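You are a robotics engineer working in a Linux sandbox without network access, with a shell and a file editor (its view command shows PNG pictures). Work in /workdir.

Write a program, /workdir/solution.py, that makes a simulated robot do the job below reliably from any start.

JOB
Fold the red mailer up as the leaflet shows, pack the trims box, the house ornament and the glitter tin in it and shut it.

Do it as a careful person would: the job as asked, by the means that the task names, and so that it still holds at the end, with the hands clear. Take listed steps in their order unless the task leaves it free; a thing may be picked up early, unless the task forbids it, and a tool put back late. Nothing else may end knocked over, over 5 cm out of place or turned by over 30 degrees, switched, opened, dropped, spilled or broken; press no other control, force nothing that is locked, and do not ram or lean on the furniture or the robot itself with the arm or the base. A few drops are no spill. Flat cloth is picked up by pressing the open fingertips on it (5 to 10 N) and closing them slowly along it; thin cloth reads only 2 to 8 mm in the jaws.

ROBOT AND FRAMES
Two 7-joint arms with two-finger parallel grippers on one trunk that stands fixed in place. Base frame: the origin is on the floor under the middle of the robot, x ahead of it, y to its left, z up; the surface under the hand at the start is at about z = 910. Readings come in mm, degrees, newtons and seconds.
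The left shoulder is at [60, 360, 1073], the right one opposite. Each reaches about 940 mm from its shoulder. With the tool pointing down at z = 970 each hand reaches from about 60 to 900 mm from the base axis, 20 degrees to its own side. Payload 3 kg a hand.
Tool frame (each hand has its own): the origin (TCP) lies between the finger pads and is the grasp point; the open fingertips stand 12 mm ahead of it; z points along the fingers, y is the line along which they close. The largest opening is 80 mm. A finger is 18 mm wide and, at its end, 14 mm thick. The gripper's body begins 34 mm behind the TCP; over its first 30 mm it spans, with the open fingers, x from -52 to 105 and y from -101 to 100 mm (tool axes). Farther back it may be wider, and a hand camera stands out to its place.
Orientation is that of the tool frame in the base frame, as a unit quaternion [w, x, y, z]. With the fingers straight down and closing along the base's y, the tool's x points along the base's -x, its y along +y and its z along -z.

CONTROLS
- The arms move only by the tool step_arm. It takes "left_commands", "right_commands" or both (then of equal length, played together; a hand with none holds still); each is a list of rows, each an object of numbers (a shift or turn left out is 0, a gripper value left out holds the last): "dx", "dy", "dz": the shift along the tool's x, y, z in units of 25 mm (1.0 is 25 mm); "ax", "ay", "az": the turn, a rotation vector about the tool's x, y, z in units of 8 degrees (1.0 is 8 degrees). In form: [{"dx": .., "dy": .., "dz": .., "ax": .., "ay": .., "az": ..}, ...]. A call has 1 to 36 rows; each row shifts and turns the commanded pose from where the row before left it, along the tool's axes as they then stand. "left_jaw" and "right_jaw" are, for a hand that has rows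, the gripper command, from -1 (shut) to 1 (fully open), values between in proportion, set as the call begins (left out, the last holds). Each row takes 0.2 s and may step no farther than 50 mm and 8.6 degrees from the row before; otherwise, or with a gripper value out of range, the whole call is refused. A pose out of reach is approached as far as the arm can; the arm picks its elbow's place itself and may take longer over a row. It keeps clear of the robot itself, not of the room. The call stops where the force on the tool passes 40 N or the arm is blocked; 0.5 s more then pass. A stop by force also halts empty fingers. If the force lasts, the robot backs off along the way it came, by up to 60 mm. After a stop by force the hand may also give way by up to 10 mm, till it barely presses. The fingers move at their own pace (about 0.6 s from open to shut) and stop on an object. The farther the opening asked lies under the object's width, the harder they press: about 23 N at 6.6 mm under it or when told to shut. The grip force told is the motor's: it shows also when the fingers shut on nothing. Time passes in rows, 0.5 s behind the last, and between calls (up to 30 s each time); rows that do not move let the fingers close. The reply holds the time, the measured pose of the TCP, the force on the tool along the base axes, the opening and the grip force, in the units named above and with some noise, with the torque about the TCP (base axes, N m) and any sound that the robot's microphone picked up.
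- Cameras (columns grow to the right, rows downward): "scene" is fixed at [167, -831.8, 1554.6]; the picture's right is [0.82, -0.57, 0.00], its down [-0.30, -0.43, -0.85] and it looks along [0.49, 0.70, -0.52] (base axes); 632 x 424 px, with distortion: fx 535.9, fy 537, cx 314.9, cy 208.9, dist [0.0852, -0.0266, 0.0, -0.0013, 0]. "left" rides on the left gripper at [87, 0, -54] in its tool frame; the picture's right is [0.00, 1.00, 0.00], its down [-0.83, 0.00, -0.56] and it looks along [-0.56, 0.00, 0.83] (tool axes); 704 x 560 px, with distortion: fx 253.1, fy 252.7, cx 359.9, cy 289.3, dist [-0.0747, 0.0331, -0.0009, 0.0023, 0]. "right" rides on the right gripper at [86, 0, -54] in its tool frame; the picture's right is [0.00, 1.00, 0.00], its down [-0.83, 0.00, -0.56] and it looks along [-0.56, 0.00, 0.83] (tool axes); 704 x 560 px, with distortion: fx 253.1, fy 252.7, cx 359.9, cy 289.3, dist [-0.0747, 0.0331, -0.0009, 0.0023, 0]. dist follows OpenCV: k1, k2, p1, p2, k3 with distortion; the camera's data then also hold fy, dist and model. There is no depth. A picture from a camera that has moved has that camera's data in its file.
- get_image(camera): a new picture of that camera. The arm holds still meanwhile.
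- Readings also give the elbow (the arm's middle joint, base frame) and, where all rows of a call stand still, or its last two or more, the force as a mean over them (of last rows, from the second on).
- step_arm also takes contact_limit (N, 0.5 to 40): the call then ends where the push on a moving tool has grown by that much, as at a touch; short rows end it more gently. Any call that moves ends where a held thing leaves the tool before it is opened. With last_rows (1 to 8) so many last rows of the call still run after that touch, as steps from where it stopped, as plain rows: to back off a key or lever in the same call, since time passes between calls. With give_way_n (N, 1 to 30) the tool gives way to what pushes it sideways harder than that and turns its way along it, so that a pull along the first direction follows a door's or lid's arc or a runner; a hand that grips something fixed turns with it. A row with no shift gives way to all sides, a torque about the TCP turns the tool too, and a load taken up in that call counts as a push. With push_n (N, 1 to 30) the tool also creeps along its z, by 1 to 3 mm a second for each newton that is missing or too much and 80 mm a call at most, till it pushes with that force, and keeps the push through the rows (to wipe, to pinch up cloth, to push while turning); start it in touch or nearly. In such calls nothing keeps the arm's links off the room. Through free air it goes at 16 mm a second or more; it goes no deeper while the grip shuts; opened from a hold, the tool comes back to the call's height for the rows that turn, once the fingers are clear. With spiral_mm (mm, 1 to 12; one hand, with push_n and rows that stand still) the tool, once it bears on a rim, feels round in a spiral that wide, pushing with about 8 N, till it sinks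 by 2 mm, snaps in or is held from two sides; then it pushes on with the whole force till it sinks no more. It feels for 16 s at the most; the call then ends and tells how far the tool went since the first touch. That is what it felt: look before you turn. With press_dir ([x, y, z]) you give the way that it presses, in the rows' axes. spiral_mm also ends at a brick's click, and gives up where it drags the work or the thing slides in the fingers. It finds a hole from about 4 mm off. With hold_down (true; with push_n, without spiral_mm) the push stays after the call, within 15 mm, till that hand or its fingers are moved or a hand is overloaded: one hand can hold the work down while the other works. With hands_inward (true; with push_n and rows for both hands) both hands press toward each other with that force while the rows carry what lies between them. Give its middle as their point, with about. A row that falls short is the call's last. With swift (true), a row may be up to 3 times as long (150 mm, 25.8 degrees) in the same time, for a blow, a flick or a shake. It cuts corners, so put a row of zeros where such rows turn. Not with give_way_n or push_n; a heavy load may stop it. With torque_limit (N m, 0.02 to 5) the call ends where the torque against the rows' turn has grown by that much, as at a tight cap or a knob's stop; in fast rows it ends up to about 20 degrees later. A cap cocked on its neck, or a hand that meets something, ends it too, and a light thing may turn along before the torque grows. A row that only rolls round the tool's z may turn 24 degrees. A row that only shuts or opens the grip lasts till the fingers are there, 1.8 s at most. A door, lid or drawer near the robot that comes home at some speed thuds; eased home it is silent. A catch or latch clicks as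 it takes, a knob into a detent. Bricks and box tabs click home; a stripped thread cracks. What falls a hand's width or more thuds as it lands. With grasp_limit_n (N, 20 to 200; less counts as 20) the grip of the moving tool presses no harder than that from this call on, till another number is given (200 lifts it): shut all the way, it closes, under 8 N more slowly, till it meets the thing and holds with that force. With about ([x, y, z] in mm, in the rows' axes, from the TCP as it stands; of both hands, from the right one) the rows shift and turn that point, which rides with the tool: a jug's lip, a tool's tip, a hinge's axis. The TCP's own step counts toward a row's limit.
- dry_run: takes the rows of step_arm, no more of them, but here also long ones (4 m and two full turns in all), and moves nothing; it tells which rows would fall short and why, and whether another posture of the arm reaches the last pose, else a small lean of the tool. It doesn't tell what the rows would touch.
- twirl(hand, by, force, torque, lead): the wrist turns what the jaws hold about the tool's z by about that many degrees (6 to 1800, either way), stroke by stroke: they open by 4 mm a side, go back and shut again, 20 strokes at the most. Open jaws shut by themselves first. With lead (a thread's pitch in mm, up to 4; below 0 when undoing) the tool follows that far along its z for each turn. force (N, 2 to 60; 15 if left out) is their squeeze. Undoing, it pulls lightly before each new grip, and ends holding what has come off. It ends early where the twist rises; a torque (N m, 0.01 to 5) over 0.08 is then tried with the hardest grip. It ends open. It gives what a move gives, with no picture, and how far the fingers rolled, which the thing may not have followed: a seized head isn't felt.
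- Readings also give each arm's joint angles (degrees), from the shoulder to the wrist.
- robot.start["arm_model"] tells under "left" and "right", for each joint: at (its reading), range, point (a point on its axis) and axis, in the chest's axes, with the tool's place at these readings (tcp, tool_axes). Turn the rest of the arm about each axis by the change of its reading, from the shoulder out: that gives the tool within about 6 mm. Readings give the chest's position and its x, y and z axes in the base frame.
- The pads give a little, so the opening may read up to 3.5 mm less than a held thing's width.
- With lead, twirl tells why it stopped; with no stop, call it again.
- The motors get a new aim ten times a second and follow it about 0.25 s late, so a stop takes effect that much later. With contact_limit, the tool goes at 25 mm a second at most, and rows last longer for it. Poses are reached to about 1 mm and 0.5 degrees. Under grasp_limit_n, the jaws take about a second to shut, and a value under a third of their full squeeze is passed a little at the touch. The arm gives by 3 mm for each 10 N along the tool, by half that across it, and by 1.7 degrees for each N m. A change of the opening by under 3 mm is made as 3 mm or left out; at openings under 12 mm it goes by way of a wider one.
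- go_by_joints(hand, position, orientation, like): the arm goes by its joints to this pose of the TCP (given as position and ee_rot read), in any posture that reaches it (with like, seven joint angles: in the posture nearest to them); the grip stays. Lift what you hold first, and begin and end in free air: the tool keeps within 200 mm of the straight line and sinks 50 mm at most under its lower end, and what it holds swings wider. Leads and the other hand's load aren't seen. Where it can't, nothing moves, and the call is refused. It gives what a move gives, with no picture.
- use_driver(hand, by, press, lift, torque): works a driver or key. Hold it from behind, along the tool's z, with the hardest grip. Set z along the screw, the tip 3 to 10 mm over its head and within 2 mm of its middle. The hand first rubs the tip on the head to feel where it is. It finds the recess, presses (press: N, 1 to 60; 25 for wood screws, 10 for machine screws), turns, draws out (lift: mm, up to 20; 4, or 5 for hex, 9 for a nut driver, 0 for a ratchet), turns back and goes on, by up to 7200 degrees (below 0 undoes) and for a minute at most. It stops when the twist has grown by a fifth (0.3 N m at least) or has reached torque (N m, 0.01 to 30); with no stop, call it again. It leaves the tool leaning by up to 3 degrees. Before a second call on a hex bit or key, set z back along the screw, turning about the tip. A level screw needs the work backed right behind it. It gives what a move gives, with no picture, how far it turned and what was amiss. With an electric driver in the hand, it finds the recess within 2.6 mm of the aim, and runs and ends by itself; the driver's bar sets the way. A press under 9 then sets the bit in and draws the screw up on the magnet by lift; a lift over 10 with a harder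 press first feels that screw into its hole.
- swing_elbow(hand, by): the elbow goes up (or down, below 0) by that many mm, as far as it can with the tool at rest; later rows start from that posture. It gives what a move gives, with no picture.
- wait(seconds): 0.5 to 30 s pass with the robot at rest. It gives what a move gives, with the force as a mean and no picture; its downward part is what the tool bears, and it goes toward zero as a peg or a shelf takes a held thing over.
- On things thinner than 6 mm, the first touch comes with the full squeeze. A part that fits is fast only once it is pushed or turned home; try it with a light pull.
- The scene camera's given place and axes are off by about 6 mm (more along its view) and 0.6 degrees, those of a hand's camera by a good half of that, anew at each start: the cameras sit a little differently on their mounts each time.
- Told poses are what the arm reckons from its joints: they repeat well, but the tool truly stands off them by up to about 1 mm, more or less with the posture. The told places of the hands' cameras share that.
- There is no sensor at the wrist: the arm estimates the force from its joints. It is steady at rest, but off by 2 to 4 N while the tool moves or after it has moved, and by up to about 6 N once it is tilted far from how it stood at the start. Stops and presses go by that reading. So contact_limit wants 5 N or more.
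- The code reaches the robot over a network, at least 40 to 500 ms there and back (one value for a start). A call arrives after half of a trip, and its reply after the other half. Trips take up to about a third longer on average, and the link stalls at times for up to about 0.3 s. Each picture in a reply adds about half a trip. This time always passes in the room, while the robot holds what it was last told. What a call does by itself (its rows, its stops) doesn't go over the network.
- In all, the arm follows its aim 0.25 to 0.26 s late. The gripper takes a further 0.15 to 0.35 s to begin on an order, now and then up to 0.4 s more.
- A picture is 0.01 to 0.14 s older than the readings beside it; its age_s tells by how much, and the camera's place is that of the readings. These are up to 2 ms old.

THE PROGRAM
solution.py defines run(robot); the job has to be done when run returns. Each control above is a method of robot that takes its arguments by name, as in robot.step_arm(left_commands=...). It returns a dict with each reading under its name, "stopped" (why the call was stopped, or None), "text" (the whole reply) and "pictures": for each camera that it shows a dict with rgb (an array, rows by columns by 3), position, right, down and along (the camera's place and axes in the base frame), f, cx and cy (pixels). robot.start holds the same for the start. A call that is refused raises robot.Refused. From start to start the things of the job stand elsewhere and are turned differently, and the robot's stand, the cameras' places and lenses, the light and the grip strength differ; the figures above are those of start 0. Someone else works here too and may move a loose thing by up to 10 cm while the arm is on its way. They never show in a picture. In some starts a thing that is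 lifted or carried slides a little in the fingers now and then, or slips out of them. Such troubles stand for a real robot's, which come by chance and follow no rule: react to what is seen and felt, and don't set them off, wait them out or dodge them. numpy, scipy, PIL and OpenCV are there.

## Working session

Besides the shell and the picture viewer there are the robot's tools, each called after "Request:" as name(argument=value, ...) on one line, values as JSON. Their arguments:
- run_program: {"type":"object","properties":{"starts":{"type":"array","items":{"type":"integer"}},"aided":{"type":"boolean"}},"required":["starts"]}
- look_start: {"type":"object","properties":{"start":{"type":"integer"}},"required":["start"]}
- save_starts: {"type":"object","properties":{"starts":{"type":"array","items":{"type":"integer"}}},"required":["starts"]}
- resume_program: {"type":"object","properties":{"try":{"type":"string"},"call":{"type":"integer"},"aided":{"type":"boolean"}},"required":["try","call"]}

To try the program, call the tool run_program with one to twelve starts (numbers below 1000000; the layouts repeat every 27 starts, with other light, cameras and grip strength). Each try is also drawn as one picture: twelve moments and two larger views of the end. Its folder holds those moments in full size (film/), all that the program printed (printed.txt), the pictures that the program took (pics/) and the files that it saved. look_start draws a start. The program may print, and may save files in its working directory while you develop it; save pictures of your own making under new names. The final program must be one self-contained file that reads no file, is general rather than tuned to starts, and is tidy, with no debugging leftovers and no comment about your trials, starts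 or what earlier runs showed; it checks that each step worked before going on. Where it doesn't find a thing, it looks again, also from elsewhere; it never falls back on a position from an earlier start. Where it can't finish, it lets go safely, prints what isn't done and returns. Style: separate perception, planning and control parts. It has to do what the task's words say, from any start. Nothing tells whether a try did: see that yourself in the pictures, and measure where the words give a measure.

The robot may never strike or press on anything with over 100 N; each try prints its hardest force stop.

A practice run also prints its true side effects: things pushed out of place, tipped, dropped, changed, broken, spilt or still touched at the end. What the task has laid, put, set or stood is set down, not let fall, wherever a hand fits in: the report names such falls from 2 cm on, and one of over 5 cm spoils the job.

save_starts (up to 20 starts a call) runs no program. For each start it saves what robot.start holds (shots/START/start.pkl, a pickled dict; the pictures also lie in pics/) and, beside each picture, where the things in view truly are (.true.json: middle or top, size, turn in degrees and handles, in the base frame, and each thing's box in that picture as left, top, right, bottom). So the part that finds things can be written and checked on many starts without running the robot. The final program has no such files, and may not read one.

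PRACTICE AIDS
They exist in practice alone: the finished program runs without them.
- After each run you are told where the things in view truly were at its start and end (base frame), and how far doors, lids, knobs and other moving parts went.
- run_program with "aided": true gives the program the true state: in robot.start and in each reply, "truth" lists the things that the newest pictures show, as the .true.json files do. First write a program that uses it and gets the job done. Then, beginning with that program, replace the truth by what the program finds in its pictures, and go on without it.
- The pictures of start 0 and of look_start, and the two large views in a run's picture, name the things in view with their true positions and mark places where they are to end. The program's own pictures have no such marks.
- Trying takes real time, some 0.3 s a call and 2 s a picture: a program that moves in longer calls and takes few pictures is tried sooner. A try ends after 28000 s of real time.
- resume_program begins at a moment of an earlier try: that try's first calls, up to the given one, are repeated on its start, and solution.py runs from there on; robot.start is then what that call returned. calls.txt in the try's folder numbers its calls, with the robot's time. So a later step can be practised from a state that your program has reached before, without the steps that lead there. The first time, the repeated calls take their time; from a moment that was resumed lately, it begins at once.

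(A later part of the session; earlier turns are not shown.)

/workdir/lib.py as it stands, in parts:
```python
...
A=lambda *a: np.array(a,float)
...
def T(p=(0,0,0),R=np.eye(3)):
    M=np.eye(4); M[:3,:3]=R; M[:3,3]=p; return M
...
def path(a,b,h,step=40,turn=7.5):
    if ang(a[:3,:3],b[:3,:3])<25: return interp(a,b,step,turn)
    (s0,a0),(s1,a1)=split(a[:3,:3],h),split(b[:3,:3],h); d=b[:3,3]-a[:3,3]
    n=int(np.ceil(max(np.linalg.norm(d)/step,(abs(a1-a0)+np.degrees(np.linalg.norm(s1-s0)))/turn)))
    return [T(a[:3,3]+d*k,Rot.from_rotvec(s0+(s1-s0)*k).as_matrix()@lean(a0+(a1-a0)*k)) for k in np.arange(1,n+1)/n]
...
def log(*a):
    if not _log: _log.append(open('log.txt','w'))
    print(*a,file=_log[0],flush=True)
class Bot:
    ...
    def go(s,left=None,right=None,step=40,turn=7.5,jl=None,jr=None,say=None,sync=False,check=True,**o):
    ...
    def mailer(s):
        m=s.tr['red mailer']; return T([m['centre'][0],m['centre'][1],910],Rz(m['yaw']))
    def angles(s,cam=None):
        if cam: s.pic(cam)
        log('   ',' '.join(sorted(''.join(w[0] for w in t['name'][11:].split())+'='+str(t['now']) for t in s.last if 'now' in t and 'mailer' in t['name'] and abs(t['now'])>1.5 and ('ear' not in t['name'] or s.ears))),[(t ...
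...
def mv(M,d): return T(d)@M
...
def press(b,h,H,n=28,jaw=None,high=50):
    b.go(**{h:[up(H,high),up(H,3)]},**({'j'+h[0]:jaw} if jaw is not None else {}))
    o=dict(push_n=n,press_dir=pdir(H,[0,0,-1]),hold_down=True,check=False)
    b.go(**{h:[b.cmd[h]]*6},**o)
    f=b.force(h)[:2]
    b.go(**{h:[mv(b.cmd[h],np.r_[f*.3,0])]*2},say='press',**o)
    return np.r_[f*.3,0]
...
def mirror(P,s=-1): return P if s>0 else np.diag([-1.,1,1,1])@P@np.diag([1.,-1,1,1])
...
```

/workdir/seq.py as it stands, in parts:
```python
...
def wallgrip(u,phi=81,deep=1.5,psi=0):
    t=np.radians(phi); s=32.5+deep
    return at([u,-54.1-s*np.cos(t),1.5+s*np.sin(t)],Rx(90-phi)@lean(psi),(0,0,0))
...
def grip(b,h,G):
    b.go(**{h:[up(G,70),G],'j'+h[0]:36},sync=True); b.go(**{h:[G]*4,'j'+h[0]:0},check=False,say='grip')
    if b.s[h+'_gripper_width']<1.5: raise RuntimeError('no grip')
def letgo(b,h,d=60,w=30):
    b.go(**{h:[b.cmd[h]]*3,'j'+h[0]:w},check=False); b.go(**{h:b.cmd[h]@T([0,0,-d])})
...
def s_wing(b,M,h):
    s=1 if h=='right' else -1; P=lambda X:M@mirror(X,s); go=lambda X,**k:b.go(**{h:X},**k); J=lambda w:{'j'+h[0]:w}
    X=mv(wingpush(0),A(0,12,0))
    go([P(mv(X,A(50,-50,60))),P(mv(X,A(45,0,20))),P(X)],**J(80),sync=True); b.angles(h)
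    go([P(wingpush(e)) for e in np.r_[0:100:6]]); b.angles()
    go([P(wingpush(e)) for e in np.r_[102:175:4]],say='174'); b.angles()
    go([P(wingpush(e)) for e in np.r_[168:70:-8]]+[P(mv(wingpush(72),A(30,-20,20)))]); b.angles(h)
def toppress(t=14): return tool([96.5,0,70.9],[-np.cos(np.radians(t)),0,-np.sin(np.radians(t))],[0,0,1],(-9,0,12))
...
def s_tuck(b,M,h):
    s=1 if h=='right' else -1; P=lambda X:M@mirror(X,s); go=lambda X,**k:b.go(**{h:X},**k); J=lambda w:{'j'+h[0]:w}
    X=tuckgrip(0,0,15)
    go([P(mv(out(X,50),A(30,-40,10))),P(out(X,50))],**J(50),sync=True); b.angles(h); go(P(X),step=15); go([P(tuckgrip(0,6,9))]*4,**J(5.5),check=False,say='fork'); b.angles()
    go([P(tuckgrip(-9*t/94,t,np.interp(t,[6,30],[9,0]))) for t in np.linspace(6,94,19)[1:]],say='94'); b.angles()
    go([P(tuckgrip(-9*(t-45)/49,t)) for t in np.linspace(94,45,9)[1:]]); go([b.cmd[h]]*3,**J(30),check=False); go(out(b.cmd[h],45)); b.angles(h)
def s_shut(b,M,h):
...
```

```bash
cd /workdir
cat > solution.py <<'E'
import sys; sys.path.insert(0,'/workdir')
from seq import *
def run(robot):
    b=Bot(robot); b.ears=False; M=T([553,114,910],Rz(-83))
    b.go(left=b.cmd['left']@T([0,0,-20])); b.go(left=mv(b.cmd['left'],A(-60,60,40))); b.angles('left'); M=b.mailer()
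    grip(b,'left',M@mirror(wallgrip(40,89))); s_wing(b,M,'right'); letgo(b,'left'); b.go(left=mv(b.cmd['left'],A(-60,60,60))); b.angles('left'); M=b.mailer()
    log('== hold',b.n); H=M@toppress(); b.go(right=[mv(H,M[:3,0]*60+A(0,0,60))],jr=60); press(b,'right',H,16,high=20); b.angles('left')
    log('== tuck',b.n); s_tuck(b,M,'left'); log('== shut',b.n); s_shut(b,M,'left')
E
ls runs/075_start2/st07*; python3 mock.py /workdir/runs/075_start2/st072.pkl 2>&1 | tail -12
```

```text
runs/075_start2/st070.pkl
runs/075_start2/st073.pkl
runs/075_start2/st075.pkl
runs/075_start2/st079.pkl
Traceback (most recent call last):
  File "/workdir/mock.py", line 26, in <module>
    os.chdir('/tmp'); m=Mock(pickle.load(open(f,'rb'))); runpy.run_path('/workdir/solution.py')['run'](m); print('ok',m.n,'calls')
                                         ~~~~^^^^^^^^
FileNotFoundError: [Errno 2] No such file or directory: '/workdir/runs/075_start2/st072.pkl'
```

```bash
cd /workdir; ls; cat solution.py; wc -l *.py
```

```text
__pycache__
dv.py
geo.py
last.sh
lay.py
lib.py
mock.py
mont.py
pics
runs
s2.pkl
seq.py
shots
solution.py
start0
t1.py
t2.py
t3.py
t4.py
t5.py
t6.py
t7.py
view
import sys; sys.path.insert(0,'/workdir')
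from seq import *
def run(robot):
    b=Bot(robot); b.ears=False; M=T([553,114,910],Rz(-83))
    b.go(left=b.cmd['left']@T([0,0,-20])); b.go(left=mv(b.cmd['left'],A(-60,60,40))); b.angles('left'); M=b.mailer()
    grip(b,'left',M@mirror(wallgrip(40,89))); s_wing(b,M,'right'); letgo(b,'left'); b.go(left=mv(b.cmd['left'],A(-60,60,60))); b.angles('left'); M=b.mailer()
    log('== hold',b.n); H=M@toppress(); b.go(right=[mv(H,M[:3,0]*60+A(0,0,60))],jr=60); press(b,'right',H,16,high=20); b.angles('left')
    log('== tuck',b.n); s_tuck(b,M,'left'); log('== shut',b.n); s_shut(b,M,'left')
   23 dv.py
  132 geo.py
   26 lay.py
  118 lib.py
   26 mock.py
   12 mont.py
  404 seq.py
    8 solution.py
   11 t1.py
    4 t2.py
   21 t3.py
   10 t4.py
   13 t5.py
   14 t6.py
   20 t7.py
  842 total
```

```bash
cd /workdir; cat lib.py
```

```text
import numpy as np, time, json, pickle, os, sys
from scipy.spatial.transform import Rotation as Rot
np.set_printoptions(precision=1,suppress=True,linewidth=200)
A=lambda *a: np.array(a,float)
def q2R(q): return Rot.from_quat([q[1],q[2],q[3],q[0]]).as_matrix()
def rot(axis,deg): 
    axis=np.asarray(axis,float); return Rot.from_rotvec(axis/np.linalg.norm(axis)*np.radians(deg)).as_matrix()
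Rx=lambda a:rot([1,0,0],a); Ry=lambda a:rot([0,1,0],a); Rz=lambda a:rot([0,0,1],a)
DOWN=np.diag([-1.,1,-1])
def T(p=(0,0,0),R=np.eye(3)):
    M=np.eye(4); M[:3,:3]=R; M[:3,3]=p; return M
def inv(M): return T(-M[:3,:3].T@M[:3,3],M[:3,:3].T)
def ang(Ra,Rb): return np.degrees(np.linalg.norm(Rot.from_matrix(Ra.T@Rb).as_rotvec()))
def interp(a,b,step=40,turn=7.5):
    rv=Rot.from_matrix(a[:3,:3].T@b[:3,:3]).as_rotvec(); d=b[:3,3]-a[:3,3]
    n=int(max(1,np.ceil(np.linalg.norm(d)/step-1e-6),np.ceil(np.degrees(np.linalg.norm(rv))/turn-1e-6)))
    return [T(a[:3,3]+d*k/n,a[:3,:3]@Rot.from_rotvec(rv*k/n).as_matrix()) for k in range(1,n+1)]
def split(R,h):
    """lean (rotation vector) and azimuth of the camera, unwrapped into the wrist's range"""
    z=R[:,2]; ax=np.cross([0,0,-1.],z); n=np.linalg.norm(ax); sw=ax/max(n,1e-9)*np.arctan2(n,-z[2])
    x=Rot.from_rotvec(-sw).apply(R[:,0]); az=np.degrees(np.arctan2(x[1],x[0])); lo=(-70 if h=='left' else -290)-60*z[1]
    return sw,(az-lo)%360+lo
def path(a,b,h,step=40,turn=7.5):
    if ang(a[:3,:3],b[:3,:3])<25: return interp(a,b,step,turn)
    (s0,a0),(s1,a1)=split(a[:3,:3],h),split(b[:3,:3],h); d=b[:3,3]-a[:3,3]
    n=int(np.ceil(max(np.linalg.norm(d)/step,(abs(a1-a0)+np.degrees(np.linalg.norm(s1-s0)))/turn)))
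    return [T(a[:3,3]+d*k,Rot.from_rotvec(s0+(s1-s0)*k).as_matrix()@lean(a0+(a1-a0)*k)) for k in np.arange(1,n+1)/n]
def row(a,b):
    d=a[:3,:3].T@(b[:3,3]-a[:3,3])/25; r=np.degrees(Rot.from_matrix(a[:3,:3].T@b[:3,:3]).as_rotvec())/8
    return dict(zip(['dx','dy','dz','ax','ay','az'],map(float,np.r_[d,r])))
_log=[]
def log(*a):
    if not _log: _log.append(open('log.txt','w'))
    print(*a,file=_log[0],flush=True)
class Bot:
    def __init__(s,robot):
        s.r=robot; s.s=robot.start; s.cmd={h:s.pose(h) for h in ('left','right')}; s.tr={}; s.ears=False; s.note(s.s); s.n=0; s.save('first')
    def note(s,r):
        for t in r.get('truth') or []: s.tr[t['name']]=t
        s.last=r.get('truth') or []
    def save(s,n): pickle.dump({**{k:v for k,v in s.s.items() if k!='pictures'},'truth':list(s.tr.values())},open(n+'.pkl','wb'))
    def pose(s,h): return T(s.s[h+'_position'],q2R(s.s[h+'_ee_rot']))
    def force(s,h): return np.array(s.s[h+'_force'])
    def go(s,left=None,right=None,step=40,turn=7.5,jl=None,jr=None,say=None,sync=False,check=True,**o):
        P={}
        for h,w in (('left',left),('right',right)):
            if w is None: continue
            if isinstance(w,np.ndarray) and w.ndim==2: w=[w]
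            cur=s.cmd[h]; P[h]=[]
            for x in w: P[h]+=path(cur,x,h,step,turn); cur=x
        n=max(map(len,P.values()))
        for h in P: P[h]+= [P[h][-1]]*(n-len(P[h]))
        for i in range(0,n,36):
            kw=dict(o)
            for h in P:
                seq=[s.cmd[h]]+P[h][i:i+36]; kw[h+'_commands']=[row(a,b) for a,b in zip(seq,seq[1:])]; s.cmd[h]=seq[-1]
            if check:
                d=s.r.dry_run(**{k:v for k,v in kw.items() if k.endswith('_commands')}); s.n+=1
                if d['text']!='every row is in reach': log('DRY',say,d['text'])
                if d['text']!='every row is in reach': raise RuntimeError('reach')
            if jl is not None: kw['left_jaw']=jl/40-1
            if jr is not None: kw['right_jaw']=jr/40-1
            s.s=s.r.step_arm(**kw); s.note(s.s); s.n+=1; s.save('st%03d'%s.n)
            extra=[l for l in s.s['text'].split('\n') if not l.startswith(('stops so','t:','left_','right_','chest','left joints','right joints','truth'))]
            if say is not None or s.s['stopped'] or extra:
                log(f"#{s.n} t={s.s['t']} {say}",*[f"{h[0]} p{s.pose(h)[:3,3]} e{s.pose(h)[:3,3]-s.cmd[h][:3,3]} {ang(s.pose(h)[:3,:3],s.cmd[h][:3,:3]):.1f} F{s.force(h)} w{s.s[h+'_gripper_width']}" for h in P],'STOP' if s.s['stopped'] else '',*[e[:140] for e in extra if 'by as much as was asked' not in e])
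            if s.s['stopped'] or sync:
                for h in P: s.cmd[h]=s.pose(h)
                if s.s['stopped'] and 'contact_limit' not in o and 'held thing' not in s.s['stopped']: raise RuntimeError(s.s['stopped'])
                if s.s['stopped']: break
        return s.s['stopped']
    def pic(s,cam):
        r=s.r.get_image(camera=cam); s.note(r); s.n+=1; return r['pictures'][cam]
    def mailer(s):
        m=s.tr['red mailer']; return T([m['centre'][0],m['centre'][1],910],Rz(m['yaw']))
    def angles(s,cam=None):
        if cam: s.pic(cam)
        log('   ',' '.join(sorted(''.join(w[0] for w in t['name'][11:].split())+'='+str(t['now']) for t in s.last if 'now' in t and 'mailer' in t['name'] and abs(t['now'])>1.5 and ('ear' not in t['name'] or s.ears))),[(t['centre'],t['yaw'],t['tilt']) for t in s.last if t['name']=='red mailer'])
def tool(tip,z,x,at=(0,0,12)):
    """tool pose with point `at` (tool frame) at tip, z along z, x near x"""
    z=np.array(z,float); z/=np.linalg.norm(z); x=np.array(x,float); x-=z*(x@z); x/=np.linalg.norm(x)
    R=np.c_[x,np.cross(z,x),z]; return T(np.array(tip,float)-R@np.array(at,float),R)
def up(M,d): return T([0,0,d])@M

def lean(psi,a=0,b=0):
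    c,s=np.cos(np.radians(psi)),np.sin(np.radians(psi))
    return np.array([[c,s,0],[s,-c,0],[0,0,-1]])@Ry(-a)@Rx(b)
def at(p,R,pt=(0,0,12)): return T(np.array(p,float)-R@np.array(pt,float),R)
def mv(M,d): return T(d)@M
def pdir(H,d): return [float(x) for x in H[:3,:3].T@np.array(d,float)]
def press(b,h,H,n=28,jaw=None,high=50):
    b.go(**{h:[up(H,high),up(H,3)]},**({'j'+h[0]:jaw} if jaw is not None else {}))
    o=dict(push_n=n,press_dir=pdir(H,[0,0,-1]),hold_down=True,check=False)
    b.go(**{h:[b.cmd[h]]*6},**o)
    f=b.force(h)[:2]
    b.go(**{h:[mv(b.cmd[h],np.r_[f*.3,0])]*2},say='press',**o)
    return np.r_[f*.3,0]
def unpress(b,h,back=(0,0,0),d=20):
    for i in range(3):
        try: return b.go(**{h:[mv(b.cmd[h],A(0,0,9)-back),mv(b.cmd[h],A(0,0,d+9)-back)]},step=3,check=False,sync=True)
        except RuntimeError: back=A(0,0,0)
def touch(b,h,d=A(0,0,-1),depth=10,lim=7):
    b.go(**{h:mv(b.cmd[h],d*depth)},step=1,contact_limit=lim,check=False)
    return b.pose(h)
def bite(b,h,P,inward,path,n=8,normal=None,sink=.5):
    """P: pose with the pad 4 mm off the edge, on the table; path: (inward, up) offsets. returns dz, edge offset"""
    b.go(**{h:[up(P,20),up(P,4)]}); C=touch(b,h); dz=C[2,3]-P[2,3]; P=up(P,dz)
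    b.go(**{h:[P]*2},check=False)
    o=dict(push_n=n,press_dir=pdir(P,inward if normal is None else normal),check=False)
    b.go(**{h:[up(P,-sink*min(1,k/6)) for k in range(1,11)]},**o); log(inv(P)@b.pose(h)@[0,0,0,1]); E=b.pose(h); d0=(E-P)[:3,3]@inward; f0=b.force(h)
    b.go(**{h:[mv(P,A(0,0,z-sink)+inward*f) for f,z in path]},**o); d1=(b.pose(h)-P)[:3,3]@inward-path[-1][0]
    log('bite dz %.1f edge %.1f top %.1f'%(dz,d0,d1),f0,b.force(h)); b.angles()
    b.go(**{h:[mv(b.cmd[h],-inward*(path[-1][0]+12))]},step=3,check=False,sync=True); b.angles()
    b.go(**{h:mv(P,inward*(min(d0,d1)-5))},step=8,check=False)
    return dz,d0-4,d1-4
def swing(L,angles): return [(L-L*np.cos(np.radians(t)),L*np.sin(np.radians(t))) for t in angles]
def mirror(P,s=-1): return P if s>0 else np.diag([-1.,1,1,1])@P@np.diag([1.,-1,1,1])
def about(c,R): c=np.array(c,float); return T(c-R@c,R)
```

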